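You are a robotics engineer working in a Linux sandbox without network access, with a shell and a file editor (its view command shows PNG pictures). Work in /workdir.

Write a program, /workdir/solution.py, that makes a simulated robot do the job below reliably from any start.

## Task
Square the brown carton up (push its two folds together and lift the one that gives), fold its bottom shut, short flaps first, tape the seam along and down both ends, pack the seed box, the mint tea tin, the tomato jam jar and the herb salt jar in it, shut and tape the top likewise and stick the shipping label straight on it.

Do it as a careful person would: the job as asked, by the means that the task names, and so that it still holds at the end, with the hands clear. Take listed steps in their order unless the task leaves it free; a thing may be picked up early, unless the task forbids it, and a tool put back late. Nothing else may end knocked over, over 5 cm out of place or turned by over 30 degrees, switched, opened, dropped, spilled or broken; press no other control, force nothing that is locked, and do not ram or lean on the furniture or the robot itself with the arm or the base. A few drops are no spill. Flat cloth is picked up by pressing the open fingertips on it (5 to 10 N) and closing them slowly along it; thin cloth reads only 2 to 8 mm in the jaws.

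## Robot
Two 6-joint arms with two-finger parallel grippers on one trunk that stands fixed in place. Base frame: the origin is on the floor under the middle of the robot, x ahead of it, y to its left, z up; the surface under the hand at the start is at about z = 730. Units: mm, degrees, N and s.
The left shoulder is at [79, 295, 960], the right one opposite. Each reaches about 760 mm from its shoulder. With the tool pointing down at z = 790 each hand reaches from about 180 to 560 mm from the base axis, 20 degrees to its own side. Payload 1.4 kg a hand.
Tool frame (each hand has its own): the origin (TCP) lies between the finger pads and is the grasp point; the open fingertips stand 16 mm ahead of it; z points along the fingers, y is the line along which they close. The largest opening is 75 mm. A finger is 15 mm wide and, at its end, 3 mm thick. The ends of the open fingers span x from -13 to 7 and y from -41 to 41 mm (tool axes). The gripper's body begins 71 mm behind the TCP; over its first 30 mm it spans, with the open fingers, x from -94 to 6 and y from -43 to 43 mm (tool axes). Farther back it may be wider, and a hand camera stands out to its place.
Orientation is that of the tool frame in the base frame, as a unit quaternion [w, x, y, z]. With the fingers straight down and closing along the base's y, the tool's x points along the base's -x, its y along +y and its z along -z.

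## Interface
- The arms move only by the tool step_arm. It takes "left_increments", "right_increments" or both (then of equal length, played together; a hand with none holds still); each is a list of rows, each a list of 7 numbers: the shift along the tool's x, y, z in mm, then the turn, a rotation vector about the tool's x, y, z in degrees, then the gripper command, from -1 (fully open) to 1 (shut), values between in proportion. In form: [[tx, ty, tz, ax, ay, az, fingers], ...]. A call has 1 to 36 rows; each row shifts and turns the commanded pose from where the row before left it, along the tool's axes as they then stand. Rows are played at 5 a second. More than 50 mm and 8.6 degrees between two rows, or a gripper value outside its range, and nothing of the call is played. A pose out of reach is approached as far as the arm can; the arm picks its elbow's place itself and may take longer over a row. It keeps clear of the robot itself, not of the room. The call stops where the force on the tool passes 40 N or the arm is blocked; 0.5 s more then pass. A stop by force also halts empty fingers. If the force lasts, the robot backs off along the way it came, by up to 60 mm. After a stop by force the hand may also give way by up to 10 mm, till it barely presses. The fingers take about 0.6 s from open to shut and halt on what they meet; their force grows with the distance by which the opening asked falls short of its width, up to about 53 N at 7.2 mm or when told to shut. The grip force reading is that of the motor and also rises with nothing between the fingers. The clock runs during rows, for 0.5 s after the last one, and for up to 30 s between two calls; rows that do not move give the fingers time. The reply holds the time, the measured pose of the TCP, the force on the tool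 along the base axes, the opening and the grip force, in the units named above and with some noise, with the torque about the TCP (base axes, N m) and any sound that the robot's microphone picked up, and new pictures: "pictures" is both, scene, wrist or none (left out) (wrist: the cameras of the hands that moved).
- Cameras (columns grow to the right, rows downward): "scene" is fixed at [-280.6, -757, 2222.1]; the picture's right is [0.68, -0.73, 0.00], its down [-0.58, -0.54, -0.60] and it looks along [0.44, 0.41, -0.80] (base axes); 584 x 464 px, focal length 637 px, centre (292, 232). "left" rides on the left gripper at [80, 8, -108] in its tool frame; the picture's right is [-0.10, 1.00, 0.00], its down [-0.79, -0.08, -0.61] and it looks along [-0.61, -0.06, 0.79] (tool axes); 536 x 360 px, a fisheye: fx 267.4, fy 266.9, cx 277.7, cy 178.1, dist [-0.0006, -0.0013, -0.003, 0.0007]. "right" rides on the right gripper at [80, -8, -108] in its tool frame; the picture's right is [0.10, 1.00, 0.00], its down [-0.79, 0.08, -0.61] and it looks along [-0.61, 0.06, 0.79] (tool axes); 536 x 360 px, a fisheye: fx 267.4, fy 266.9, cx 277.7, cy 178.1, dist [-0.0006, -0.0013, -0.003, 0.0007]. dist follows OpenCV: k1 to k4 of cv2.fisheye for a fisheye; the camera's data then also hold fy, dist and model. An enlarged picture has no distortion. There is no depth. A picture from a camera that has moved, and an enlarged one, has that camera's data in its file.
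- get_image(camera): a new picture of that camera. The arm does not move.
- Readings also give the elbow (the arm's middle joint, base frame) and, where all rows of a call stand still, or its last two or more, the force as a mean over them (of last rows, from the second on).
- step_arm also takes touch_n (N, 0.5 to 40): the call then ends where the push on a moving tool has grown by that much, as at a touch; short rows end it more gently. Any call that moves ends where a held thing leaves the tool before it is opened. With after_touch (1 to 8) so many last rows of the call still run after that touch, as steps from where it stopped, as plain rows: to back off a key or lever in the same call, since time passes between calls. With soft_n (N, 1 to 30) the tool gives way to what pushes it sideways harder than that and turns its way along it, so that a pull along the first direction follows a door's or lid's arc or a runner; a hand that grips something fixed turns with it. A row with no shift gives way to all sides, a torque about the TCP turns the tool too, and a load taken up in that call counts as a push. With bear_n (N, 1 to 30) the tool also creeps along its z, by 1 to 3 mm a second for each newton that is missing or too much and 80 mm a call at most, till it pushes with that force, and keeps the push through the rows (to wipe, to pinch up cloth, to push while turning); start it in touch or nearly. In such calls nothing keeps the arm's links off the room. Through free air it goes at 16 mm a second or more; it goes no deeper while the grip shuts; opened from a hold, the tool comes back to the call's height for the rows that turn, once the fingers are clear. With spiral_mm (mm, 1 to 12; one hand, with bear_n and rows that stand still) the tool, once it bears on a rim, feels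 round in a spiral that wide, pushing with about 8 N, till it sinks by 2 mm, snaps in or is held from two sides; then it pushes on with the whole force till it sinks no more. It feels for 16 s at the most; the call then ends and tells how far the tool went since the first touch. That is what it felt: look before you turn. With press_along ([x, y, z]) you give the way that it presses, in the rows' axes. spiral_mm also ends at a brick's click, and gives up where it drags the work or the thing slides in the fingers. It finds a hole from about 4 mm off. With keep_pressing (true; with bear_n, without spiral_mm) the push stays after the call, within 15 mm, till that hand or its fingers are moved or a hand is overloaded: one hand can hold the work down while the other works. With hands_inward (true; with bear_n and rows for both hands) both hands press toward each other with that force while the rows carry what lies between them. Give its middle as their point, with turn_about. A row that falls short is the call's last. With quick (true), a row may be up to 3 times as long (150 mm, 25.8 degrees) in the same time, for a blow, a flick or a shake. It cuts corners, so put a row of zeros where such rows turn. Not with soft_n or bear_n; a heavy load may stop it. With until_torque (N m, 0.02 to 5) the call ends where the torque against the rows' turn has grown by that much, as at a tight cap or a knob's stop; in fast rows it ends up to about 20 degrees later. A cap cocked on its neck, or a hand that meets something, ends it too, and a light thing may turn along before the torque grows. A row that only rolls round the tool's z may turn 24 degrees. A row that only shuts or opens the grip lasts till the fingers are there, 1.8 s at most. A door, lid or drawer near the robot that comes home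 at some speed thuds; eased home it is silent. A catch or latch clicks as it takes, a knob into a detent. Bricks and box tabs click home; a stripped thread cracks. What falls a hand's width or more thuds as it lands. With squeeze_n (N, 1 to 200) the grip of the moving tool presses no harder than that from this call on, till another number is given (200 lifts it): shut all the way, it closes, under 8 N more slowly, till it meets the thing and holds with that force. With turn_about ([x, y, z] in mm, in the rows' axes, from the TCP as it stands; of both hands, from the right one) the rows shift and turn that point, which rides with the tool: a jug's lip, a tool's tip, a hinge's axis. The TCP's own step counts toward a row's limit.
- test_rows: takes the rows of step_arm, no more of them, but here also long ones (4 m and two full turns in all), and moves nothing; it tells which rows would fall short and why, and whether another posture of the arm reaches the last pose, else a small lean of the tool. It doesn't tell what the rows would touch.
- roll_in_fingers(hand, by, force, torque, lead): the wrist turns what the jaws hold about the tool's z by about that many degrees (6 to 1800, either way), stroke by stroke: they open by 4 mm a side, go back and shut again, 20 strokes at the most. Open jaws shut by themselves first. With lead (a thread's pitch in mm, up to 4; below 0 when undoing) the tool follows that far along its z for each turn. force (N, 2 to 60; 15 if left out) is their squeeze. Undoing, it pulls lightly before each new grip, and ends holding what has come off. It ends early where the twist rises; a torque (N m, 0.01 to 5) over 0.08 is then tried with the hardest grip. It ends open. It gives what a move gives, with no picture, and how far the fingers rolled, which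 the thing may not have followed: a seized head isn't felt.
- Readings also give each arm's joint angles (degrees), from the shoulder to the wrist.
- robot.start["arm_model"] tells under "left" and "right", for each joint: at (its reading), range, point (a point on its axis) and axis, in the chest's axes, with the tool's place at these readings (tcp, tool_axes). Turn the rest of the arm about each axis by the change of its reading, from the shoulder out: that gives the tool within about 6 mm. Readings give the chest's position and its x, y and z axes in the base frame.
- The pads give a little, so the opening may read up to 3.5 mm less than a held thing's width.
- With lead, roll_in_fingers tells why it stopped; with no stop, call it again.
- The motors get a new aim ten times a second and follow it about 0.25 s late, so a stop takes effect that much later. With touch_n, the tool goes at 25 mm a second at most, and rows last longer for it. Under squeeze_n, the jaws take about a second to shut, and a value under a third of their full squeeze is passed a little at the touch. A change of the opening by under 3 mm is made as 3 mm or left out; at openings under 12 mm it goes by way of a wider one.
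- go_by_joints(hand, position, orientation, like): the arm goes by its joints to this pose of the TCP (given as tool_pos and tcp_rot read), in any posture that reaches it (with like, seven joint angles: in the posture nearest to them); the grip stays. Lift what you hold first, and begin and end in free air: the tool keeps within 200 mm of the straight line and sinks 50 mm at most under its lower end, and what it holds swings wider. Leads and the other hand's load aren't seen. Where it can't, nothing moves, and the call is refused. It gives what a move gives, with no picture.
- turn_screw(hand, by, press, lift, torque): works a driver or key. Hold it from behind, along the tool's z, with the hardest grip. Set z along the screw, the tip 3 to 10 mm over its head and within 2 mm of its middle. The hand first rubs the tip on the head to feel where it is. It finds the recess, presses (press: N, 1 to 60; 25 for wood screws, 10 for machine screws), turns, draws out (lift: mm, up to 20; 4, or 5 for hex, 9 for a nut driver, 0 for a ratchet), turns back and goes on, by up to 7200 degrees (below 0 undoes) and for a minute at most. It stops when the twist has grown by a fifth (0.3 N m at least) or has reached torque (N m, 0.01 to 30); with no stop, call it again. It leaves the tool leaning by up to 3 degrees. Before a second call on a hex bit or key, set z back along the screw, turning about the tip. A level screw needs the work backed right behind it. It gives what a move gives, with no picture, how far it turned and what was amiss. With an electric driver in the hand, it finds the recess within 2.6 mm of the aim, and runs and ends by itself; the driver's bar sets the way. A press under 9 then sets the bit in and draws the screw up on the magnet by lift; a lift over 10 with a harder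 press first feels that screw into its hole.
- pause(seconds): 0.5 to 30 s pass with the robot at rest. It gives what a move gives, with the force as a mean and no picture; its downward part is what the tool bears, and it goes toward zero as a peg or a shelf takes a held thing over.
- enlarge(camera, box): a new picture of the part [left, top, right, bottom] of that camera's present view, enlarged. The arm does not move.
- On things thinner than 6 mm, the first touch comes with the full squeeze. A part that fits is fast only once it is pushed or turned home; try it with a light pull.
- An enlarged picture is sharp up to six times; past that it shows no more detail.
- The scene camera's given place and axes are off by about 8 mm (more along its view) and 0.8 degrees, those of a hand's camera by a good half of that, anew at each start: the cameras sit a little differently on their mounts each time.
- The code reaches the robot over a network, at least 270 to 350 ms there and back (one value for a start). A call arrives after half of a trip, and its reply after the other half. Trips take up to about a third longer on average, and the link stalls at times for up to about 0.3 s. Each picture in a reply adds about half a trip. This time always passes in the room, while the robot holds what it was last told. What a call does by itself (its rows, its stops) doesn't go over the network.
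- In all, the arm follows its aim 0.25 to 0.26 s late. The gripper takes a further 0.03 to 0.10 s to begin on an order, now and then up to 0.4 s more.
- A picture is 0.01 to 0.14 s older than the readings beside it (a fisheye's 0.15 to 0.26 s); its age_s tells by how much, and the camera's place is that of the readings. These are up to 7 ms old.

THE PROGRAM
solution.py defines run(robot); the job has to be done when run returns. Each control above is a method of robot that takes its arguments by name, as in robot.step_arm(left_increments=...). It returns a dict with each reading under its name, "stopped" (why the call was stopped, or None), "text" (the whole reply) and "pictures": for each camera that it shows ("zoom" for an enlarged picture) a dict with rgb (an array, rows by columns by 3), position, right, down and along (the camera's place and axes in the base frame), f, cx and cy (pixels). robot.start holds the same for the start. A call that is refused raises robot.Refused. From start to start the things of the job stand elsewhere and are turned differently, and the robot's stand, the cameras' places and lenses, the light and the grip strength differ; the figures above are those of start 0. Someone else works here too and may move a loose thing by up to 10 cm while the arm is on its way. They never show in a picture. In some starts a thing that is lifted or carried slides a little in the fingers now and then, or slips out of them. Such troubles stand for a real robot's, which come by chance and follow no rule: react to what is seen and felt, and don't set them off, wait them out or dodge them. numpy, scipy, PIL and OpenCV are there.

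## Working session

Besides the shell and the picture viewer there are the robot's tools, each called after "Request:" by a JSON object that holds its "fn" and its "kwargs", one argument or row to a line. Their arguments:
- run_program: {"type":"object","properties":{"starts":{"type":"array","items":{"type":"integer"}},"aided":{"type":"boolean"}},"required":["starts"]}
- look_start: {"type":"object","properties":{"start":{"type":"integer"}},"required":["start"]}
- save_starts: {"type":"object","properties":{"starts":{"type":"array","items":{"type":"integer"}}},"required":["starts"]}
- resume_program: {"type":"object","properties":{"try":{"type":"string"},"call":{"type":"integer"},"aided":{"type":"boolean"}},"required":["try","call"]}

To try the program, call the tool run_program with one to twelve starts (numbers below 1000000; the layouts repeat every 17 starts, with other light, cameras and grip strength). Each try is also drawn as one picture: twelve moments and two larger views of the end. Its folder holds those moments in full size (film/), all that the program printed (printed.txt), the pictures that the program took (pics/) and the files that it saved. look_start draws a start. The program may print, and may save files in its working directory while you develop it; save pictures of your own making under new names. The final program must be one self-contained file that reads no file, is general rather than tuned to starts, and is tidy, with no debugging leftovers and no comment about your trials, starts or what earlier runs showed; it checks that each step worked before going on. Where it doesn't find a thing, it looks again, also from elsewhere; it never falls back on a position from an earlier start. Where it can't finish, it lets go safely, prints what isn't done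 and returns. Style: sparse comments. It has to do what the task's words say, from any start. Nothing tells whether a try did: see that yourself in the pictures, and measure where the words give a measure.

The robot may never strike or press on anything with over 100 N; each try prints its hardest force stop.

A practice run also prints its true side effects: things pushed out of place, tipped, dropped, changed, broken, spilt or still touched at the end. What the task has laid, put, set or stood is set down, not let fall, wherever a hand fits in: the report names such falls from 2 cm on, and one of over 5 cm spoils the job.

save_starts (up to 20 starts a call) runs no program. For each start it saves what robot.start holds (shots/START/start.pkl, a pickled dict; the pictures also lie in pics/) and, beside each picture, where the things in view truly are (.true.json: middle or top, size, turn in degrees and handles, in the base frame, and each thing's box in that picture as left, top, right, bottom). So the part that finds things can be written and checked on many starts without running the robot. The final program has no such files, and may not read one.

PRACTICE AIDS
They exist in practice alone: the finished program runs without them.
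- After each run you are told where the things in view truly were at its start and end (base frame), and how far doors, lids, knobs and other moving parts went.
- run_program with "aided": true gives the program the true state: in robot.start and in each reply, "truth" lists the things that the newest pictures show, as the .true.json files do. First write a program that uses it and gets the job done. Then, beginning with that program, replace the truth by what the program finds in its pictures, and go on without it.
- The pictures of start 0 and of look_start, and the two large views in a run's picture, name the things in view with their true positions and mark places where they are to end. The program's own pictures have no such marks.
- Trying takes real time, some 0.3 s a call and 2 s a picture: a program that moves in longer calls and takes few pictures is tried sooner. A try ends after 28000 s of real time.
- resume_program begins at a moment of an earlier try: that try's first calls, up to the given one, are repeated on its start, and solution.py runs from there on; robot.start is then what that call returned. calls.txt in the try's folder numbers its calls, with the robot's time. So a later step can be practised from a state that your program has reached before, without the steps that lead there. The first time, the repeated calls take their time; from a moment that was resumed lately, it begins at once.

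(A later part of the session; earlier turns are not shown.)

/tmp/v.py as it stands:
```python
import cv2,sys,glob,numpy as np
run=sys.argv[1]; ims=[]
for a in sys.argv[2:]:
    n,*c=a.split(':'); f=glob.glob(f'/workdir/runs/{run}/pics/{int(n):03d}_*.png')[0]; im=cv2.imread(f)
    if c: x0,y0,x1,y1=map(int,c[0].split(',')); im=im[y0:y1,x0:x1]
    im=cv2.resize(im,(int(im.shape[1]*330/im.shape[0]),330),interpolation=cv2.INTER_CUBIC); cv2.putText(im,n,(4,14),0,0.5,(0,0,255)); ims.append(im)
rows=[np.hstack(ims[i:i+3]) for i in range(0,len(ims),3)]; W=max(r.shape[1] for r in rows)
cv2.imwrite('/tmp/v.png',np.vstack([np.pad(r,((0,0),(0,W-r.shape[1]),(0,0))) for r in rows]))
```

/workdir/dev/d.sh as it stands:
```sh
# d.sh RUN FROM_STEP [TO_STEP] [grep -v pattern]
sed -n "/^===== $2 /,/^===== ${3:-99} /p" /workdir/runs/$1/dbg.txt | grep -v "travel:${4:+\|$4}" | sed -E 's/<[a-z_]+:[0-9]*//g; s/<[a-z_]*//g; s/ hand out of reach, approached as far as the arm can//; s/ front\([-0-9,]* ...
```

```bash
cd /workdir; echo == 42; W=170 sh dev/d.sh 069_start42 6 7 'fit\|option\|hold_sides\|carry\|  File\|^    [a-z~]\|transfer:14[34]' | cut -c1-150 | head -70; sed -n 1,60p src/f_poses.py | head -0; grep -n "PIVOTS\|^TURNING\|^CARRYING\|^OPENING_OUT\|def side_grip" -A2 src/f_poses.py | cut -c1-260
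```

```text
== 42
===== 6 pack the items call 209
place_for (440,-120,16)
BOX (441,-120,16,91,3,3,2,-0) true 
place_for (441,-120,16)
  223 t689 spread_flaps:1738 L(485,-100,893) f(-1,0,2) w0 R(387,-138,893) f(-0,0,1) w0 
  224 t692 spread_flaps:1739 L(524,-91,896) f(-8,1,-0) w0 R(356,-147,892) f(6,2,-0) w0 
  225 t695 spread_flaps:1740 L(499,-99,947) f(-1,1,-1) w0 R(382,-140,944) f(-0,0,-1) w0 
BOX (440,-120,15,91,-0,2,-1,0) true 
place_for (440,-120,15)
NOTE seed box (550,247,-326) 0.72 (0,0,10) None
  238 t732 let_loose:1466 L(327,121,737) f(-1,1,1) w57 
  239 t734 let_loose:1469 L(332,119,812) f(-0,0,-1) w57 
TRANSFER True seed box left ease5.4 22 (550,252,-56) (326,124,-33)
BOX (439,-121,15,91,0,2,-1,0) true 
NOTE seed box (321,125,-304) 0.61 (0,0,10) None
  251 t768 let_loose:1466 R(475,-111,758) f(-0,0,1) w57 
  252 t772 let_loose:1469 R(476,-109,950) f(1,1,-1) w57 
TRANSFER True seed box right ease4.6 0 (326,124,-33) (484,-108,-67,24)
NOTE mint tea tin (375,213,-20) 0.65 (0,0,10) None
  262 t800 let_loose:1466 L(324,107,765) f(-0,-0,1) w62 
  263 t802 let_loose:1469 L(325,107,841) f(1,0,-1) w62 
TRANSFER True mint tea tin left ease5.5 0 (377,213,-20) (326,108,-36)
BOX (439,-121,15,90,0,2,-1,0) true 
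NOTE mint tea tin (328,101,-37) 1.00 (0,0,10) None
  280 t852 let_loose:1466 R(319,112,775) f(4,1,14) w62 
  281 t854 let_loose:1469 R(319,109,843) f(-1,-1,0) w63 
NOTE mint tea tin (338,96,217) 0.69 (0,10,0) None
NOTE mint tea tin (335,100,232) 0.58 (0,10,0) None
TRANSFER False mint tea tin left ease5.5 10 (338,96,307) (358,92,-35)
BOX (434,-223,0,91,1,15,-0,2) true 
NOTE mint tea tin (337,96,230) 1.00 (0,10,0) None
  304 t934 let_loose:1466 R(429,-148,771) f(-0,-1,2) w63 
  305 t938 let_loose:1469 R(432,-148,965) f(2,1,0) w63 
TRANSFER True mint tea tin right ease3.0 -18 (335,100,502) (435,-154,-98,8)
BOX (433,-190,-3,90,-1,43,-1,0) true 
NOTE tomato jam jar (350,22,15) 0.58 (0,10,0) None
TRANSFER False tomato jam jar right ease2.5 -10 (363,-489,330) (432,-260,95,8)
BOX (434,-191,-2,92,-1,44,-0,0) true 
NOTE tomato jam jar (355,18,-42) 0.62 (0,0,10) None
TRANSFER False tomato jam jar right ease0.1 -10 (350,22,105) (432,-260,95,8)
BOX (434,-191,-2,92,-1,45,-0,1) true 
NOTE tomato jam jar (356,18,-24) 0.43 (0,0,10) None
  344 t1076 let_loose:1466 R(423,-262,778) f(-0,0,0) w61 
  345 t1079 let_loose:1469 R(428,-263,971) f(0,-0,0) w61 
TRANSFER True tomato jam jar right ease2.3 -10 (355,18,120) (433,-261,96,8)
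NOTE herb salt jar (462,184,-1) 0.61 (0,0,10) None
  355 t1108 let_loose:1466 L(419,12,757) f(1,-1,0) w55 
  356 t1110 let_loose:1469 L(420,10,833) f(0,-0,-1) w55 
TRANSFER True herb salt jar left ease5.5 0 (461,182,330) (422,12,6)
BOX (428,-190,-2,92,-1,46,-0,1) true 
NOTE herb salt jar (427,12,-340) 0.56 (0,0,10) None
  368 t1153 let_loose:1466 R(435,-214,777) f(-0,-3,15) w55 
  369 t1157 let_loose:1469 R(433,-208,966) f(1,0,-1) w55 
TRANSFER True herb salt jar right ease2.6 10 (422,12,30) (435,-204,-100,6)
BOX (428,-190,-2,91,-1,47,-0,1) true 
===== 7 fold the top shut call 372
55:def side_grip(C, hand, x, z, turn, out=0, force=0):
56-    """A fingertip's corner on an end wall, which may swing about it."""
57-    s = SIDE[hand]
--
142:PIVOTS = (((-50, -62), (-40, -31), (-15, 4), (-5, 14), (-5, -48)), ((-27, -98), (-15, -66), (0, -43), (0, -87)))
143-
144-SLIDING = {h: Reach(h, lambda frames, way, h=h: [tip_on_flat(C, h, way, force, up=up) for C in frames for force, up in ((8, 0), (0, 60))],
--
161:CARRYING = {h: holding(h, (0, -34)) for h in SIDE}
162:TURNING = {h: holding(h, PIVOTS[0][0], PIVOTS[0][3], PIVOTS[1][0]) for h in SIDE}
163-
164-# What a step asks of the carton's place: the hands' reach, the room on the table, how far it may stand over the edge
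--
175:TURNING_OVER = Task([*TURNING.values(), *CARRYING.values()], (0, -8, 8, 16), (-135, 115), overhang=30)
176-LABELLING = Task([SEATING, *CARRYING.values()], (30, 20, 10, 0, 40))
177:OPENING_OUT = Task([*SPREADING.values(), *CARRYING.values()], (0, -8, 8, 16))
178-
179-
```

```bash
cd /workdir; sed -n 55,62p src/f_poses.py; grep -n "^def holding" -A3 src/f_poses.py; sed -n 164,178p src/f_poses.py; grep -n "def approach" -B8 -A8 src/*.py | cut -d- -f3- | head -40; for r in 40 39 45 36; do echo == $r;  W=170 sh dev/d.sh 069_start$r 4 6 'fit\|  File\|^    [a-z~]\|lay_tape\|roller\|take_gun\|lay_gun\|NOTE\|ANCHOR' | cut -c1-150 | awk '/^TAPE/{f=1} f' | head -24; done
```

```text
def side_grip(C, hand, x, z, turn, out=0, force=0):
    """A fingertip's corner on an end wall, which may swing about it."""
    s = SIDE[hand]
    R = rot(Y, turn) @ rot(X, -s * (45 if s > 0 else 32)) @ rot(Y, -25) @ DOWN
    return touch(C, (x, s * (LONG + CARD + out), z), R, vec(7, -3 * s, 16), (0, -s * force, 0))


TURNS = {'left': (0, -12, 12, -24), 'right': (-8, -20, 4, -32)}
136:def holding(hand, *grips):
137-    return Reach(hand, lambda C, turn: [side_grip(C, hand, x, z, turn, *k) for x, z in grips for k in ((30,), (0, 11))], TURNS[hand])
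138-
139-
# What a step asks of the carton's place: the hands' reach, the room on the table, how far it may stand over the edge
# and spheres that it has to leave free.
Task = namedtuple('Task', 'reaches yaws xs ys overhang free', defaults=((-84, 84), (-119, 119), -8, EMPTY))
SQUARING = Task([
    Reach('left', lambda C, slant: TAKING_UP.aims(C @ SQUARED, slant), SLANTS, 75),
    Reach('left', lambda C, _: [tip_at_fold(C, 'left', 100, 0, 8, (0, -5)), tip_at_fold(C, 'left', 104, 45, 33, (-46, -5))] + [tips_at_folds(C, *k)[0] for k in (OVERFOLD[0], OVERFOLD[-1], UNFOLD[-1])]),
    Reach('right', lambda C, _: [tip_at_fold(C, 'right', -283, 0, 8), tip_at_fold(C, 'right', -283, 0, 8, (32, -12))] + [tips_at_folds(C, *k)[1] for k in (OPENING[3], OVERFOLD[-1])]),
], (0, -8, 8, 16), (-131, 131), (-275, 115), 30)
FOLDING = Task([*PINCHING.values(), IRONING, *SHORT_FLAPS.values(), *CARRYING.values()], (0, -8, 8))
STANDING_UP = FOLDING._replace(reaches=FOLDING.reaches + [PUTTING_DOWN, *TRUING.values()])
TAPING = Task([ROLLING, PINNING, BRIDGING, *CARRYING.values()], (36, 31, 41, 26, 45))
TURNING_OVER = Task([*TURNING.values(), *CARRYING.values()], (0, -8, 8, 16), (-135, 115), overhang=30)
LABELLING = Task([SEATING, *CARRYING.values()], (30, 20, 10, 0, 40))
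OPENING_OUT = Task([*SPREADING.values(), *CARRYING.values()], (0, -8, 8, 16))

# ---------------------------------------------------------------- the carton

class Building(Handling):
    def both(self, aim, steps, **options):
        self.move(**{h: [aim(h, *step) for step in steps] for h in SIDE}, **options)

src/i_carton.py:7:    def approach(self, aims, opening=0):
        self.park('left')
        for h in ('right', 'left'):
            self.travel(h, aims[h], opening)

    def attempt(self, action, *arguments):
        """After a mishap in the action, open the empty hands and draw them back and up."""
        try:
            return action(*arguments)
== 40
TAPE (True, True, True)
BOX (526,-128,52,90,84,90,87,90) true 
===== 5 turn the carton upright call 217
place_for (530,-135,16)
option left 0
option right -32
option left 0
option right -8
  221 t667 hold_sides:1810 L(435,-46,878) f(-2,2,0) w0 R(574,-180,912) f(-1,-3,14) w0 
  222 t669 hold_sides:1811 L(445,-59,895) f(-4,4,-0) w0 R(564,-169,914) f(3,-3,12) w0 
  223 t673 carry:1820 L(509,-41,912) f(-2,1,5) w0 R(552,-210,909) f(-0,1,11) w0 
  224 t676 carry:1821 L(495,13,887) f(2,-1,-1) w0 R(580,-259,910) f(-5,4,11) w0 
BOX (551,-135,61,89,89,90,93,90) true 
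place_for (530,-135,16)
option left -12
option right -32
option left 0
option right -8
  234 t700 hold_sides:1810 L(449,-69,882) f(-2,2,0) w0 R(541,-186,868) f(-2,0,1) w0 
  236 t703 hold_sides:1811 L(457,-78,892) f(-2,3,-1) w0 R(533,-182,864) f(3,0,1) w0 
  238 t706 carry:1820 L(458,-78,897) f(0,0,-2) w0 R(547,-221,884) f(4,-2,-0) w0 
  239 t708 carry:1821 L(415,-51,888) f(2,-3,-0) w0 R(579,-283,885) f(-5,1,-1) w0 
BOX (577,-103,64,90,89,90,98,90) true 
place_for (530,-135,16)
== 39
TAPE (True, True, True)
BOX (515,-135,46,90,90,90,89,90) true 
===== 5 turn the carton upright call 241
place_for (515,-135,16)
option left 0
option right -32
option left 0
option right -8
  245 t797 hold_sides:1810 L(432,-42,877) f(-3,3,0) w0 R(606,-217,880) f(1,0,-2) w0 
  246 t799 hold_sides:1811 L(432,-43,878) f(-6,6,0) w0 R(605,-211,883) f(3,-5,-1) w0 
  247 t803 carry:1820 L(484,-17,878) f(-2,7,1) w0 R(551,-241,880) f(-0,-7,-0) w0 
  248 t806 carry:1821 L(478,18,881) f(2,-2,-1) w0 R(565,-283,883) f(-4,1,0) w0 
BOX (518,-133,18,90,90,90,90,90) true 
place_for (518,-133,18)
option left 0
option right -8
  255 t828 hold_sides:1810 L(440,-28,851) f(-1,2,1) w0 R(514,-262,850) f(4,-1,-0) w0 
  256 t830 hold_sides:1811 L(440,-32,854) f(-4,9,1) w0 R(512,-256,850) f(5,-9,-1) w0 
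  257 t831 swing_round:1840 L(440,-33,854) f(-3,9,2) w0 R(513,-256,850) f(5,-9,-1) w0 
  258 t835 swing_round:1841 L(482,-17,929) f(-5,9,-1) w0 R(554,-240,929) f(-2,-7,-1) w0 
  259 t838 swing_round:1842 L(478,-17,864) f(-2,7,1) w0 R(554,-239,866) f(2,-7,1) w0 
  260 t842 swing_round:1843 L(463,-21,815) f(-3,2,1) w0 R(534,-255,813) f(1,-2,-1) w0 
  261 t844 swing_round:1840 L(463,-24,817) f(-4,8,1) w0 R(533,-248,814) f(4,-8,-1) w0 
  262 t847 swing_round:1841 L(485,-16,869) f(-3,7,-3) w0 R(559,-237,871) f(-2,-7,-1) w0 
== 45
TAPE (True, True, True)
BOX (507,-131,44,90,88,90,91,90) true 
===== 5 turn the carton upright call 192
place_for (500,-135,16)
option left 0
option right -32
option left 0
option right -8
  196 t632 hold_sides:1810 L(423,-34,874) f(-3,2,2) w0 R(599,-215,882) f(-5,1,-0) w0 
  197 t634 hold_sides:1811 L(428,-39,882) f(-7,8,-0) w0 R(593,-207,884) f(4,-5,1) w0 
  198 t638 carry:1820 L(468,-17,879) f(-2,7,2) w0 R(536,-241,881) f(3,-7,3) w0 
  199 t640 carry:1821 L(463,18,882) f(3,-1,-0) w0 R(548,-281,884) f(-4,2,-1) w0 
BOX (500,-130,17,89,87,90,92,90) true 
place_for (500,-130,17)
option left 0
option right -8
  206 t660 hold_sides:1810 L(422,-25,851) f(-2,2,1) w0 R(493,-259,850) f(2,-2,-0) w0 
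  207 t662 hold_sides:1811 L(422,-29,854) f(-4,9,0) w0 R(492,-252,851) f(1,-7,-1) w0 
  208 t664 swing_round:1840 L(422,-30,854) f(-4,9,-0) w0 R(492,-252,851) f(1,-7,-1) w0 
  209 t668 swing_round:1841 L(463,-14,927) f(-6,9,-1) w0 R(534,-237,927) f(-1,-7,-1) w0 
  210 t670 swing_round:1842 L(460,-14,864) f(-1,7,1) w0 R(534,-236,865) f(2,-7,0) w0 
  211 t674 swing_round:1843 L(444,-18,815) f(-2,2,1) w0 R(516,-251,815) f(4,0,-1) w0 
  212 t676 swing_round:1840 L(445,-23,818) f(-4,10,2) w0 R(514,-244,816) f(4,-9,-0) w0 
  213 t679 swing_round:1841 L(468,-13,870) f(-3,7,-3) w0 R(539,-236,872) f(-1,-7,-0) w0 
== 36
TAPE (True, True, True)
BOX (504,-133,41,91,88,90,88,90) true 
===== 5 turn the carton upright call 206
place_for (500,-135,16)
option left 0
option right -32
option left 0
option right -8
  210 t675 hold_sides:1810 L(428,-30,872) f(-2,3,1) w0 R(588,-222,875) f(1,-1,-1) w0 
  211 t677 hold_sides:1811 L(431,-35,878) f(-6,8,1) w0 R(588,-214,881) f(4,-6,-0) w0 
  212 t681 carry:1820 L(471,-16,876) f(-2,7,1) w0 R(537,-241,881) f(2,-8,1) w0 
  213 t684 carry:1821 L(464,17,879) f(3,-2,-1) w0 R(550,-281,884) f(-3,1,1) w0 
BOX (500,-131,17,90,91,90,92,90) true 
place_for (500,-131,17)
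option left 0
option right -8
  221 t704 hold_sides:1810 L(425,-25,849) f(-1,2,1) w0 R(493,-260,851) f(4,-2,-1) w0 
  222 t706 hold_sides:1811 L(425,-29,851) f(-4,10,-0) w0 R(491,-255,852) f(1,-8,-1) w0 
  223 t708 swing_round:1840 L(425,-29,851) f(-4,10,-0) w0 R(491,-255,852) f(2,-9,-1) w0 
  224 t711 swing_round:1841 L(467,-13,925) f(-4,9,-2) w0 R(534,-239,929) f(-2,-7,-1) w0 
  225 t714 swing_round:1842 L(464,-14,860) f(-2,8,1) w0 R(533,-238,867) f(1,-8,3) w0 
  226 t718 swing_round:1843 L(447,-19,813) f(-3,2,1) w0 R(514,-251,814) f(4,-1,-1) w0 
  227 t720 swing_round:1840 L(447,-22,815) f(-4,10,1) w0 R(513,-246,815) f(2,-9,-1) w0 
  228 t723 swing_round:1841 L(471,-14,868) f(-2,8,-3) w0 R(539,-238,872) f(-1,-7,-0) w0 
```

```bash
cd /workdir; sed -n '/^  263 t/,/^  341 t/p' runs/069_start39/dbg.txt | grep -v 'fit\|option' | sed -E 's/<[a-z_]+:[0-9]*//g; s/<[a-z_]*//g' | cut -c1-150 | head -70
```

```text
  263 t849 swing_round:1842 L(484,-15,825) f(-2,7,1) w0 R(558,-238,827) f(2,-7,1) w0 
  264 t853 swing_round:1843 L(475,30,893) f(0,-0,-2) w0 R(575,-291,894) f(-5,2,-1) w0 
  265 t859 travel:452 L(178,510,1024) f(-0,0,-1) w0 
  266 t863 travel:452 R(293,-348,1028) f(1,0,1) w0 
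  269 t867 travel:452 R(412,-229,1025) f(-3,0,-2) w0 
BOX (520,-129,18,93,95,90,92,90) true 
place_for (520,-129,18)
  271 t872 travel:452 R(521,-288,849) f(0,-1,1) w0 
  272 t877 travel:452 L(429,7,846) f(-0,-1,2) w0 
  273 t879 hold_sides:1810 L(443,-24,852) f(-2,2,1) w0 R(514,-258,849) f(4,-2,-1) w0 
  274 t881 hold_sides:1811 L(445,-30,857) f(-4,7,0) w0 R(513,-251,851) f(3,-6,-1) w0 
  275 t883 swing_round:1840 L(445,-30,857) f(-4,7,0) w0 R(512,-251,851) f(3,-6,-1) w0 
  276 t886 swing_round:1841 L(487,-31,948) f(-3,1,0) w0 R(544,-219,935) f(-4,1,-1) w0 
  277 t889 swing_round:1842 L(487,-38,897) f(-1,0,6) w0 R(532,-197,902) f(-3,-0,16) w0 
  278 t893 swing_round:1843 L(498,-51,892) f(1,-1,17) w0 R(545,-254,818) f(4,-4,2) w0 
  279 t896 swing_round:1840 L(488,-53,875) f(2,-2,8) w0 R(525,-223,828) f(2,-1,2) w0 
  280 t898 swing_round:1841 L(492,-30,891) f(-0,-0,-2) w0 R(547,-214,880) f(-3,1,0) w0 
  281 t901 swing_round:1842 L(501,-47,875) f(-0,-4,8) w0 R(543,-212,836) f(-1,0,3) w0 
  282 t905 swing_round:1843 L(478,34,892) f(-0,-1,-1) w0 R(578,-287,893) f(-6,1,-1) w0 
  283 t910 travel:452 L(254,439,1027) f(0,-0,-1) w0 
  284 t914 travel:452 R(294,-347,1029) f(1,0,1) w0 
  287 t918 travel:452 R(409,-197,967) f(-3,-1,-1) w0 
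  289 t923 travel:452 R(447,-260,1020) f(-1,-0,-1) w0 
BOX (482,-5,23,90,2,-0,-0,8) true 
===== 6 pack the items call 289
place_for (482,-5,23)
  291 t933 travel:452 R(436,-31,942) f(-4,-1,-2) w0 
  292 t937 travel:452 L(526,21,944) f(-4,0,0) w0 
  293 t939 spread_flaps:1738 L(525,22,894) f(0,-0,2) w0 R(433,-31,892) f(4,1,1) w0 
  294 t943 spread_flaps:1739 L(565,34,898) f(-7,-1,0) w0 R(402,-42,892) f(6,3,0) w0 
  295 t945 spread_flaps:1740 L(542,24,947) f(-2,0,-1) w0 R(428,-34,943) f(-2,-2,-1) w0 
  296 t951 travel:452 L(177,507,1024) f(-0,0,0) w0 
  297 t957 travel:452 R(292,-347,1028) f(1,-0,2) w0 
BOX (483,-7,22,91,-0,-0,-2,3) true 
place_for (470,-150,8)
  300 t968 travel:452 R(543,-149,801) f(-4,0,1) w0 
  301 t973 travel:452 L(426,142,797) f(-1,-0,1) w0 
  302 t975 hold_sides:1810 L(454,136,799) f(-6,13,7) w0 R(542,-133,803) f(4,-16,9) w0 
  303 t977 hold_sides:1811 L(455,133,800) f(-7,19,4) w0 R(529,-92,833) f(2,-15,18) w0 
  304 t983 carry:1820 L(481,-6,797) f(0,19,2) w0 R(487,-239,832) f(-1,-13,21) w0 
  305 t985 carry:1821 L(457,5,806) f(2,-1,-2) w0 R(498,-301,809) f(-2,1,1) w0 
  306 t992 travel:452 L(179,507,1025) f(-0,-0,-2) w0 
  307 t995 travel:452 R(294,-347,1028) f(0,-0,-1) w0 
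BOX (472,-123,9,91,-1,-0,-0,8) true 
place_for (470,-150,8)
  310 t1000 travel:452 R(498,-276,801) f(-3,-0,3) w0 
  311 t1006 travel:452 L(452,35,799) f(-0,0,2) w0 
  312 t1008 hold_sides:1810 L(461,4,800) f(-2,5,2) w0 R(506,-247,805) f(4,-2,2) w0 
  313 t1010 hold_sides:1811 L(457,-10,809) f(-3,7,2) w0 R(501,-230,813) f(5,-5,3) w0 
  314 t1013 carry:1820 L(461,-47,826) f(-2,9,6) w0 R(495,-249,818) f(2,-4,7) w0 
  315 t1016 carry:1821 L(457,5,806) f(3,-1,-1) w0 R(501,-300,810) f(-3,2,2) w0 
  316 t1022 travel:452 L(178,508,1025) f(-0,-0,-1) w0 
  317 t1026 travel:452 R(294,-348,1028) f(1,-0,-0) w0 
  320 t1032 travel:452 R(335,-109,1059) f(-2,-1,-2) w0 
  322 t1043 travel:452 L(452,66,965) f(-2,1,-0) w0 
  324 t1051 travel:452 R(354,-232,1061) f(-2,-0,-2) w0 
  326 t1061 travel:452 L(407,26,945) f(-2,1,-0) w0 
BOX (429,-135,14,90,0,28,3,10) true 
place_for (440,-150,0)
  328 t1072 travel:452 L(292,352,1027) f(1,0,1) w0 
  329 t1076 travel:452 R(471,-282,805) f(-1,-1,3) w0 
  330 t1080 travel:452 L(395,22,795) f(-0,0,1) w0 
  331 t1082 hold_sides:1810 L(406,-5,794) f(-2,5,2) w0 R(470,-262,799) f(2,-5,0) w0 
  332 t1084 hold_sides:1811 L(406,-14,800) f(-3,8,1) w0 R(465,-249,804) f(2,-7,-0) w0 
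  333 t1088 carry:1820 L(449,-26,802) f(-2,10,1) w0 R(442,-267,803) f(-1,-9,2) w0 
  334 t1090 carry:1821 L(449,6,806) f(2,-1,-2) w0 R(449,-307,808) f(-2,1,1) w0 
  335 t1096 travel:452 L(178,508,1024) f(0,-0,-2) w0 
  336 t1099 travel:452 R(294,-347,1029) f(-0,-1,-1) w0 
BOX (424,-143,6,91,-1,27,2,15) true 
  339 t1108 travel:452 L(563,275,818) f(-3,0,0) w68 
```

```bash
cd /workdir; sed -n '/^  264 t/,/^  306 t/p' runs/069_start42/dbg.txt | grep -v 'fit\|option' | sed -E 's/<[a-z_]+:[0-9]*//2g; s/<[a-z_]*$//g' | cut -c1-170 | head -60; grep -n "herb salt\|mint tea" runs/069_start42/printed.txt | head
```

```text
  264 t808 travel:452<park:910 L(280,347,1023) f(1,0,1) w62 
  265 t811 travel:452<park:910 R(174,-507,1025) f(0,0,0) w57 
BOX (439,-121,15,90,0,2,-1,0) true 
  268 t820 travel:452<transfer:1425 R(316,113,839) f(-0,-0,1) w74 
NOTE mint tea tin (328,101,-37) 1.00 (0,0,10) None
  270 t823 transfer:1436<bring:1524 R(317,108,775) f(-0,-1,12) w74 
  271 t826 transfer:1437<bring:1524 R(313,102,774) f(-3,-4,12) w53 
  272 t828 transfer:1441<bring:1524 R(322,108,841) f(1,0,-2) w53 
  273 t832 travel:452<set_down:1458< R(413,-48,963) f(3,0,-1) w53 
  274 t836 set_down:1460<transfer:1442 R(414,-32,819) f(-2,-2,26) w53 
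  275 t838 set_down:1461<transfer:1442 R(412,-14,815) f(-3,5,31) w53 
  276 t842 transfer:1448<bring:1524 R(416,-47,965) f(1,1,-2) w53 
  277 t846 travel:452<set_down:1458< R(321,107,837) f(0,0,-0) w53 
  278 t848 set_down:1460<transfer:1449 R(320,106,784) f(-1,0,0) w53 
  279 t850 set_down:1461<transfer:1449 R(316,109,774) f(-1,-2,12) w53 
  280 t852 let_loose:1466<transfer:1450 R(319,112,775) f(4,1,14) w62 
  281 t854 let_loose:1469<transfer:1450 R(319,109,843) f(-1,-1,0) w63 
  282 t860 travel:452<look:949 L(189,176,946) f(-0,0,0) w62 
  284 t866 travel:452<look:949 L(367,288,903) f(-2,-1,-0) w62 
NOTE mint tea tin (338,96,217) 0.69 (0,10,0) None
  286 t875 travel:452<park:910 R(289,-349,1027) f(1,0,2) w63 
  287 t878 travel:452<transfer:1425 L(336,94,833) f(-2,1,-0) w74 
NOTE mint tea tin (335,100,232) 0.58 (0,10,0) None
TRANSFER False mint tea tin left ease5.5 10 (338,96,307) (358,92,-35)
  289 t885 travel:452<park:910 L(279,348,1023) f(-1,0,-1) w74 
  290 t888 travel:452<park:910 R(176,-508,1022) f(0,-1,1) w63 
  293 t894 travel:452<look:949 R(291,-196,1048) f(-1,-0,-2) w63 
BOX (434,-223,0,91,1,15,-0,2) true 
  295 t906 travel:452<transfer:1425 R(336,97,837) f(-1,-3,0) w74 
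NOTE mint tea tin (337,96,230) 1.00 (0,10,0) None
  297 t909 transfer:1436<bring:1524 R(338,94,762) f(-0,-0,1) w74 
  298 t911 transfer:1437<bring:1524 R(338,94,761) f(-0,-1,2) w52 
  299 t913 transfer:1441<bring:1524 R(339,95,835) f(-0,-1,-3) w52 
  301 t926 travel:452<set_down:1458< R(429,-147,962) f(-0,-1,1) w52 
  302 t931 set_down:1460<transfer:1442 R(427,-149,791) f(-1,-2,4) w52 
  303 t933 set_down:1461<transfer:1442 R(429,-145,775) f(-2,-2,7) w52 
  304 t934 let_loose:1466<transfer:1454 R(429,-148,771) f(-0,-1,2) w63 
  305 t938 let_loose:1469<transfer:1454 R(432,-148,965) f(2,1,0) w63 
TRANSFER True mint tea tin right ease3.0 -18 (335,100,502) (435,-154,-98,8)
  306 t946 travel:452<park:910 R(179,-507,1025) f(0,-0,-2) w63 
1:0:0 1:154 2:238 3:288 4:409 5:591 6:646 mint tea tin: the hand does not get down
```

```bash
cd /workdir; grep -n "NOTE\|STOCK" runs/069_start42/dbg.txt | head -12; grep -n "fit\|BOX" runs/069_start39/dbg.txt | sed -n '/^[0-9]*:BOX (518,-133/,/BOX (482/p' | cut -c1-140; ls runs/069_start39/pics | sed -n 1,400p | awk -F_ '$1>262 && $1<292' | grep png; cat dev/v.py | head -20
```

```text
21:NOTE carton (454,-135,0) 1.00 (-10,-0,0) None
22:NOTE gun (491,-545,7) 0.51 (0,0,10) None
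23:NOTE label (587,129,0) 0.83 (0,0,10) None
24:NOTE seed box (491,89,64) 0.75 (0,0,10) None
25:NOTE herb salt jar (461,182,20) 0.67 (0,0,10) None
26:NOTE tomato jam jar (355,18,33) 0.65 (0,0,10) None
27:NOTE mint tea tin (377,213,-20) 0.71 (0,0,10) None
28:STOCK edge 278 Fit(values=array([-3.2,  4. , 22.9,  0.3, -0.2,  0.1]), quality=np.float64(0.7885906040268457), points=np.int64(470), doubt=array([0.9, 2.3, 3.1, 0.3, 0.5, 0.2]))
30:NOTE seed box (490,90,64) 0.79 (0,0,10) None
43:NOTE tomato jam jar (363,-489,233) 0.56 (0,0,-10) None
156:NOTE gun (492,-545,6) 0.56 (0,0,10) None
168:NOTE gun (488,-536,32) 1.00 (0,0,10) None
291:BOX (518,-133,18,90,90,90,90,90) true 
310:    fit (520,-131,17,92,2,1,1,3) q0.87 n298 [0.8 1.4 0.3 1.  0.8 1.4 0.7 1.2] 3
311:    fit (547,-120,18,89) q0.23 n76 [1.3 3.4 0.7 1.3] 3
312:    fit (520,-129,18,93,95,90,92,90) q0.86 n301 [0.7 0.9 0.4 0.8 2.7 2.8 2.9 2.8] 3
313:BOX (520,-129,18,93,95,90,92,90) true 
332:    fit (520,-96,21,85,0,-1,-2,-1) q0.26 n103 [2.2 4.1 0.9 2.6 1.3 2.8 1.1 2.7] 3
333:    fit (525,-128,16,88) q0.09 n30 [2.  7.3 0.9 3.4] 3
334:    fit (521,-98,21,87,93,90,87,90) q0.30 n116 [1.2 2.9 0.4 3.2 4.3 2.8 5.5 2.8] 3
336:    fit (511,-71,21,83,93,91,76,90) q0.32 n156 [1.2 2.9 0.4 1.8 5.5 2.7 5.3 2.8] 4
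337:    fit (482,-5,23,90,2,-0,-0,8) q0.73 n267 [0.6 1.  0.3 0.8 0.8 2.8 1.  2. ] 4
338:    fit (488,-23,23,79,1,12,-2,-2) q0.52 n223 [0.8 1.8 0.3 1.2 0.9 2.  1.4 2.3] 4
339:    fit (497,-21,4,86) q0.17 n71 [0.8 2.1 0.6 1.3] 4
340:    fit (527,12,25,91) q0.28 n110 [1.1 1.7 0.7 1.8] 4
341:    fit (482,-3,23,92,90,90,88,90) q0.71 n247 [0.6 1.  0.4 0.7 5.5 2.8 5.3 2.8] 4
342:    fit (455,-16,2,89,90,90,78,90) q0.18 n69 [0.9 3.2 0.6 3.3 5.5 2.8 4.5 2.8] 4
343:BOX (482,-5,23,90,2,-0,-0,8) true 
281_zoom.png
282_right.png
284_right.png
# v.py RUN n[:x0,y0,x1,y1] ... : the first picture at or after call n of log.pkl -> /tmp/v.png
import cv2,sys,pickle,numpy as np
ims=[]
for a in sys.argv[1:]:
    if '_start' in a: L=pickle.load(open(f'/workdir/runs/{a}/log.pkl','rb'))[1]; continue
    n,*c=a.split(':'); n=int(n); n+=(n<0)*(len(L)+1)
    while not L[n-1][2].get('pictures'): n+=1
    im=list(L[n-1][2]['pictures'].values())[0]['rgb']; im=np.ascontiguousarray((cv2.imdecode(np.frombuffer(im,np.uint8),1) if isinstance(im,bytes) else np.asarray(im,np.uint8))[...,::-1])
    if c: x0,y0,x1,y1=map(int,c[0].split(',')); im=im[y0:y1,x0:x1]
    im=cv2.resize(im,(int(im.shape[1]*300/im.shape[0]),300),interpolation=cv2.INTER_AREA if im.shape[0]>300 else cv2.INTER_CUBIC); cv2.putText(im,str(n),(4,14),0,0.5,(0,0,255)); ims.append(im)
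rows=[np.hstack(ims[i:i+3]) for i in range(0,len(ims),3)]; W=max(r.shape[1] for r in rows)
cv2.imwrite('/tmp/v.png',np.vstack([np.pad(r,((0,0),(0,W-r.shape[1]),(0,0))) for r in rows]))
```

```bash
cd /workdir; sed -n 29,45p runs/069_start42/dbg.txt | cut -c1-140; grep -n "NOTE tomato" -B2 runs/069_start42/dbg.txt | sed -n 8,30p | cut -c1-120; sed -n 1,110p src/c_vision.py
```

```text
  36 t123 travel:452<transfer:1425<bring:1524<clear_room:1565<get_read L(500,84,814) f(-0,-0,2) w68 
NOTE seed box (490,90,64) 0.79 (0,0,10) None
  38 t126 transfer:1436<bring:1524<clear_room:1565<get_ready:2120 L(501,85,739) f(0,1,1) w68 
  39 t128 transfer:1437<bring:1524<clear_room:1565<get_ready:2120 L(502,85,740) f(-1,0,1) w46 
  40 t130 transfer:1441<bring:1524<clear_room:1565<get_ready:2120 L(502,84,816) f(-1,0,-3) w46 
  41 t134 travel:452<set_down:1458<transfer:1442<bring:1524<clear_room L(554,243,814) f(-0,0,1) w46 
  42 t136 set_down:1460<transfer:1442<bring:1524<clear_room:1565<get_r L(555,244,759) f(-0,-0,1) w46 
  43 t139 set_down:1461<transfer:1442<bring:1524<clear_room:1565<get_r L(555,243,740) f(-3,-0,2) w46 
  44 t140 let_loose:1466<transfer:1454<bring:1524<clear_room:1565<get_ L(555,242,740) f(-1,-0,1) w57 
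  45 t142 let_loose:1469<transfer:1454<bring:1524<clear_room:1565<get_ L(558,240,815) f(1,0,-2) w57 
TRANSFER True seed box left ease2.7 45 (491,89,334) (550,252,-56)
  46 t146 travel:452<transfer:1425<bring:1524<clear_room:1565<get_read L(352,18,838) f(-2,2,0) w72 
  48 t150 travel:452<look:949<find_again:1416<transfer:1426<bring:1524 L(399,106,912) f(2,-1,-0) w72 
  50 t154 travel:452<look:949<find_again:1416<transfer:1426<bring:1524 L(338,178,910) f(1,-1,1) w72 
NOTE tomato jam jar (363,-489,233) 0.56 (0,0,-10) None
TRANSFER False tomato jam jar left ease5.5 0 (355,18,315) (326,124,-33)
===== 1 square the carton up call 50
--
380-  321 t993 travel:452<look:949<seek:987<find_again:1418<transfer:1426<b R(572,-347,953) f(-4,-0,-1) w72 
381-  323 t1001 travel:452<look:949<seek:987<find_again:1418<transfer:1426<b R(476,-8,867) f(-1,-1,1) w72 
382:NOTE tomato jam jar (350,22,15) 0.58 (0,10,0) None
--
388-  329 t1028 travel:452<look:949<find_again:1416<transfer:1426<bring:1524 R(271,-8,884) f(2,3,0) w72 
389-  331 t1035 travel:452<look:949<find_again:1416<transfer:1426<bring:1524 R(243,-24,968) f(1,1,1) w72 
390:NOTE tomato jam jar (355,18,-42) 0.62 (0,0,10) None
--
394-BOX (434,-191,-2,92,-1,45,-0,1) true 
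395-  336 t1055 travel:452<transfer:1425<bring:1524<pack:1601<fill:1861 R(353,16,843) f(-0,0,1) w72 
396:NOTE tomato jam jar (356,18,-24) 0.43 (0,0,10) None
# ---------------------------------------------------------------- pictures

# Hue (degrees), saturation and brightness, once the table is made white.
COLOURS = {
    'plain': ((-180, 180), (0, 0.24), (0.33, 9)),
    'card': ((14, 44), (0.27, 1), (0.1, 9)),
    'yellow': ((36, 70), (0.3, 1), (0.2, 9)),
    'gold': ((32, 70), (0.25, 1), (0.12, 9)),
    'red': ((-25, 14), (0.4, 1), (0.1, 9)),
    'green': ((58, 150), (0.25, 1), (0.1, 9)),
    'blue': ((-170, -110), (0.3, 1), (0.08, 9)),
    'tape': ((14, 42), (0.6, 1), (0.15, 9)),
    'dark': ((-180, 180), (0, 0.6), (0, 0.48)),
    'white': ((-180, 180), (0, 0.24), (0.62, 9)),
}


class View:
    """One picture with its camera; a hand's camera follows the calibration of its arm."""

    def __init__(self, picture, arm=None, robot_balls=(), correction=pose()):
        self.T = correction @ pose(picture['position'], axes(np.asarray(picture['along']), np.asarray(picture['right'])))
        self.f, self.centre = vec(picture['f'], picture.get('fy', picture['f'])), vec(picture['cx'], picture['cy']) - 0.5
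        self.lens = np.r_[picture['dist'][::-1], 1] if picture.get('model') == 'fisheye' else None
        self.arm, self.rgb = arm, np.asarray(picture['rgb'])
        if arm:
            self.q = arm.solve(self.T @ inv(arm.mount))[0]
            self.sag = arm.sag(self.q)
            self.follow()
        self.seen = self.unhidden(robot_balls)
        self.balance()

    def follow(self):
        self.T = self.arm.true(self.q, self.sag) @ self.arm.camera

    def project(self, points):
        q = apply(inv(self.T), points)
        if self.lens is None:
            return q[..., :2] / np.maximum(q[..., 2:], 1e-3) * self.f + self.centre
        r = np.maximum(np.linalg.norm(q[..., :2], axis=-1, keepdims=True), 1e-9)
        angle = np.minimum(np.arctan2(r, q[..., 2:]), 1.6)
        return q[..., :2] / r * angle * np.polyval(self.lens, angle ** 2) * self.f + self.centre

    def on_level(self, pixels, z):
        m = (pixels - self.centre) / self.f
        r = angle = np.maximum(np.linalg.norm(m, axis=-1, keepdims=True), 1e-9)
        if self.lens is None:
            angle = np.arctan(r)
        else:
            for _ in range(3):
                angle = r / np.polyval(self.lens, angle ** 2)
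        ray = np.concatenate([m / r * np.sin(angle), np.cos(angle)], -1) @ self.T[:3, :3].T
        return self.T[:3, 3] + ray * (z - self.T[2, 3]) / np.minimum(ray[..., 2:], -1e-3)

    def unhidden(self, balls):
        height, width = self.rgb.shape[:2]
        seen = np.full((height, width), 255, np.uint8)
        if self.lens is not None:
            v, u = np.mgrid[:height, :width]
            seen[(np.hypot(u - self.centre[0], v - self.centre[1]) > self.f[0] * 0.98)] = 0
        for ball in balls:
            away = np.linalg.norm(ball[:3] - self.T[:3, 3])
            if away > 2 * ball[3] and (ball[:3] - self.T[:3, 3]) @ self.T[:3, 2] > 0.1 * away:
                radius = self.f[0] * np.arcsin(ball[3] / away) * 1.15 + 3
                cv2.circle(seen, self.project(ball[:3]).astype(int).tolist(), int(radius), 0, -1)
        if self.lens is None:
            for part in BODY:
                corners = part.corners()
                corners[:, 2] = corners[:, 2].clip(800, self.T[2, 3] - 300)
                cv2.fillConvexPoly(seen, cv2.convexHull(self.project(corners).clip(-2e4, 2e4).astype(np.int32)), 0)
        return seen

    def balance(self):
        v, u = np.mgrid[:self.rgb.shape[0]:4, :self.rgb.shape[1]:4]
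        spot, colour = self.on_level(np.stack([u, v], -1), TABLE), self.rgb[::4, ::4]
        table = (abs(spot[..., 0] - 550) < 350) & (abs(spot[..., 1] + 150) < 550) & (self.seen[::4, ::4] > 0)
        colour = colour[table] if table.sum() > 200 else colour.reshape(-1, 3)
        least = colour.min(1)
        white = np.median(colour[least >= 0.85 * np.percentile(least, 97)], 0)
        image = cv2.GaussianBlur(self.rgb.astype(np.float32), (0, 0), 0.6) / np.maximum(white, 1).astype(np.float32)
        hsv = cv2.cvtColor(image, cv2.COLOR_RGB2HSV)
        hsv[..., 0] = wrap(hsv[..., 0])
        self.image = cv2.convertScaleAbs(image, alpha=200)
        self.maps = {name: cv2.inRange(hsv, *map(tuple, np.transpose(limits).astype(float))) & self.seen for name, limits in COLOURS.items()}

    def map(self, colours):
        """Where the picture has one of the named colours."""
        return reduce(np.maximum, (self.maps[name] for name in colours.split()))

    @staticmethod
    def sample(image, pixels):
        flat = pixels.reshape(-1, 2).astype(np.float32)
        padded = np.resize(flat, (len(flat) // 1000 + 1, 1000, 2))
        values = cv2.remap(image, padded, None, cv2.INTER_LINEAR).reshape(-1, *image.shape[2:])
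        return values[:len(flat)].reshape(*pixels.shape[:-1], *image.shape[2:]) / np.float32(255)

    def sees(self, points, image=None):
        values = self.sample(self.seen if image is None else image, self.project(points))
        if self.arm is None:
            return values
        eye = self.T[:3, 3]
        ray = points - eye
        past_body = eye[0] + ray[..., 0] * ((eye[2] - 880) / np.maximum(-ray[..., 2], 1)).clip(0, 1) > 158
        return values * past_body * (np.linalg.norm(ray, axis=-1) < 620)

    def shows(self, colour, points):
        return self.sees(points, self.map(colour)), self.sees(points)


def share(views, colour, points):
```

```bash
cd /workdir; sed -n 110,283p src/c_vision.py | sed -n 1,125p; python3 dev/v.py 069_start42 47 49 51 337 069_start39 267 270
```

```text
def share(views, colour, points):
    """For each point, the share of the views that see it in which it has the colour; nan if none does."""
    hits, seen = np.sum([v.shows(colour, points) for v in views], 0)
    return np.where(seen > 0.5, hits / np.maximum(seen, 0.5), np.nan)


def contour(parts, view, step):
    """Points on the outline of the parts as the view sees it: part index, point in that part, outward direction."""
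    eye, found = view.T[:3, 3], []
    for index, part in enumerate(parts):
        normals, offsets = part.planes
        facing, n = normals @ eye > offsets, len(part.outline)
        low, high = (np.c_[part.outline, np.full(n, z)] for z in (part.z0, part.z1))
        local_eye, middle = apply(inv(part.T), eye), (low + high).mean(0) / 2
        for i in range(n):
            j = (i + 1) % n
            for a, b, neighbour in ((low[i], low[j], n), (high[i], high[j], n + 1), (low[j], high[j], j)):
                length = np.linalg.norm(b - a)
                if facing[i] != facing[neighbour] and length > 4:
                    out = unit(np.cross(b - a, a - local_eye))
                    out = part.T[:3, :3] @ out * np.sign(out @ (a - middle))
                    count = int(length / step) + 1
                    found += [(index, *(a + (b - a) * (k + 0.5) / count), *out) for k in range(count)]
    found = np.array(found).reshape(-1, 7)
    index, local, out = found[:, 0].astype(int), found[:, 1:4], found[:, 4:]
    points = points_on(parts, index, local)
    beside = points + out * np.linalg.norm(points - eye, axis=1, keepdims=True) * 3 / view.f[0]
    keep = view.sees(beside) * view.sees(2 * points - beside) > 0.9
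    for part, ray in itertools.product(parts, (beside - eye, points + 0.2 * out - eye)):
        keep &= ~part.blocks(eye, eye + 4 * ray)
    return index[keep], local[keep], out[keep]


def points_on(parts, index, local):
    T = np.array([p.T for p in parts])[index]
    return np.einsum('nij,nj->ni', T[:, :3, :3], local) + T[:, :3, 3]


class Edges:
    """Where a view shows the outline of the parts, sought up to so many mm to either side."""

    def __init__(self, parts, view, reach, step, around='plain'):
        self.view = view
        index, local, out = contour(parts, view, step)
        points = points_on(parts, index, local)
        pixels = view.project(points)
        along = view.project(points + np.cross(out, unit(points - view.T[:3, 3]))) - pixels
        normal = unit(along[:, ::-1] * (-1, 1))
        scale = ((view.project(points + out) - pixels) * normal).sum(1)
        normal, scale = normal * np.sign(scale)[:, None], abs(scale)
        limit = np.maximum(reach * scale, 3)
        s = np.arange(-int(limit.max(initial=3)) - 4, int(limit.max(initial=3)) + 4.1, 0.5)
        line = pixels[:, None] + s[:, None] * normal[:, None]
        inside, colours = np.zeros(line.shape[:2]), np.array([parts[i].colour for i in index])
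        for colour in set(colours):
            inside[colours == colour] = view.sample(view.map(colour), line[colours == colour])
        outside = view.sample(view.map(around), line)
        window = lambda a, shifts: sum(a[:, 8 + k:len(s) - 8 + k] for k in shifts) / len(shifts)
        score = window(inside, range(-6, -1)) * window(outside, range(2, 7)) * (abs(s[8:-8]) <= limit[:, None])
        good = score.max(1, initial=0) > 0.6
        at = s[8:-8][(np.where(score > 0.6, score - 0.3 * abs(s[8:-8]) / limit[:, None], -9)).argmax(1)]
        for _ in range(2):
            across = view.sample(view.image, pixels[:, None] + (at[:, None] + np.arange(-3.5, 3.6, 0.5))[..., None] * normal[:, None])
            inner, outer = across[:, :3].mean(1, keepdims=True), across[:, -3:].mean(1, keepdims=True)
            mix = ((across[:, 3:-3] - outer) * (inner - outer)).sum(2) / np.maximum(((inner - outer) ** 2).sum(2), 1e-4)
            at = at + mix.clip(0, 1).sum(1) * 0.5 - 2.25
        beyond = len(s) // 2 + 5
        self.tried = (good | (inside[:, beyond] + outside[:, beyond] > 0.5)).sum()
        self.index, self.local, self.normal, self.scale = index[good], local[good], normal[good], scale[good]
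        self.pixels = (pixels + at[:, None] * normal)[good]

    def errors(self, parts):
        return ((self.view.project(points_on(parts, self.index, self.local)) - self.pixels) * self.normal).sum(1)


Fit = namedtuple('Fit', 'values quality points doubt')


def fit(shape, guess, views, slack, reach=(25, 12, 5), step=10, around='plain', start=None):
    """Lay the outline of shape(values) on the views; quality is the share of it that they confirm."""
    guess, slack = np.array(guess, float), np.array(slack, float)
    values = guess if start is None else np.array(start, float)
    for r in reach:
        edges = [Edges(shape(values), v, r, step, around) for v in views]

        def misfit(v):
            parts, k = shape(v), max(r / 4, 1)
            errors = np.concatenate([e.errors(parts) / np.hypot(1, e.scale) for e in edges])
            return np.r_[np.sign(errors) * k * np.sqrt(np.log1p((errors / k) ** 2)), k * (v - guess) / slack]

        result = least_squares(misfit, values, max_nfev=10, x_scale=slack)
        values = result.x
    close = sum((abs(e.errors(shape(values))) < 1 + 2.5 * e.scale).sum() for e in edges)
    doubt = np.sqrt(np.diag(np.linalg.inv(result.jac.T @ result.jac / 9 + np.diag(slack ** -2))))
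    return Fit(values, close / max(sum(e.tried for e in edges), 1), close, doubt)


def filled(parts, views, spots, yaw):
    """How well the views show each part's colour inside it, with the parts set at the spots."""
    shares = []
    for p in parts:
        middle = p.outline.mean(0)
        inner = [middle + k * (c - middle) for c in p.outline[::max(len(p.outline) // 4, 1)] for k in (0.45, 0.8)]
        inner = apply(pose(R=rot(Z, yaw)) @ p.T, np.c_[inner, np.resize(np.linspace(p.z0, p.z1, 5)[1:4], len(inner))])
        shares.append(np.nan_to_num(share(views, p.colour, spots[:, None] + inner), nan=0.3).mean(1))
    return np.mean(np.sqrt(shares), 0) ** 2


def likely_places(parts, views, spots, yaws, count=3, apart=25):
    """Where (x, y, yaw) on the table the views show the parts' colours inside them and bare table around."""
    hull = cv2.convexHull(corners_of(parts)[:, :2].astype(np.float32))[:, 0]
    ring = [a + t * (b - a) for a, b in zip(hull, np.roll(hull, -1, 0)) for t in np.arange(0, 1, 40 / np.linalg.norm(b - a))]
    ring = np.c_[ring + unit(ring - hull.mean(0)) * 14, np.zeros(len(ring))][::max(len(ring) // 16, 1)]
    found, places = [], []
    for yaw in yaws:
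        score = filled(parts, views, spots, yaw)
        top = np.argsort(-score)[:max(len(spots) // 5, 40)]
        bare = np.nan_to_num(share(views, 'plain', spots[top, None] + ring @ rot(Z, yaw).T), nan=0.4).mean(1)
        found += [(s, *spot[:2], yaw) for s, spot in zip(score[top] * (1 + bare), spots[top])]
    for _, *place in sorted(found, reverse=True):
        if all(np.linalg.norm(np.subtract(place, p)) > apart for p in places):
            places.append(vec(*place))
            if len(places) == count:
                break
    return places
```

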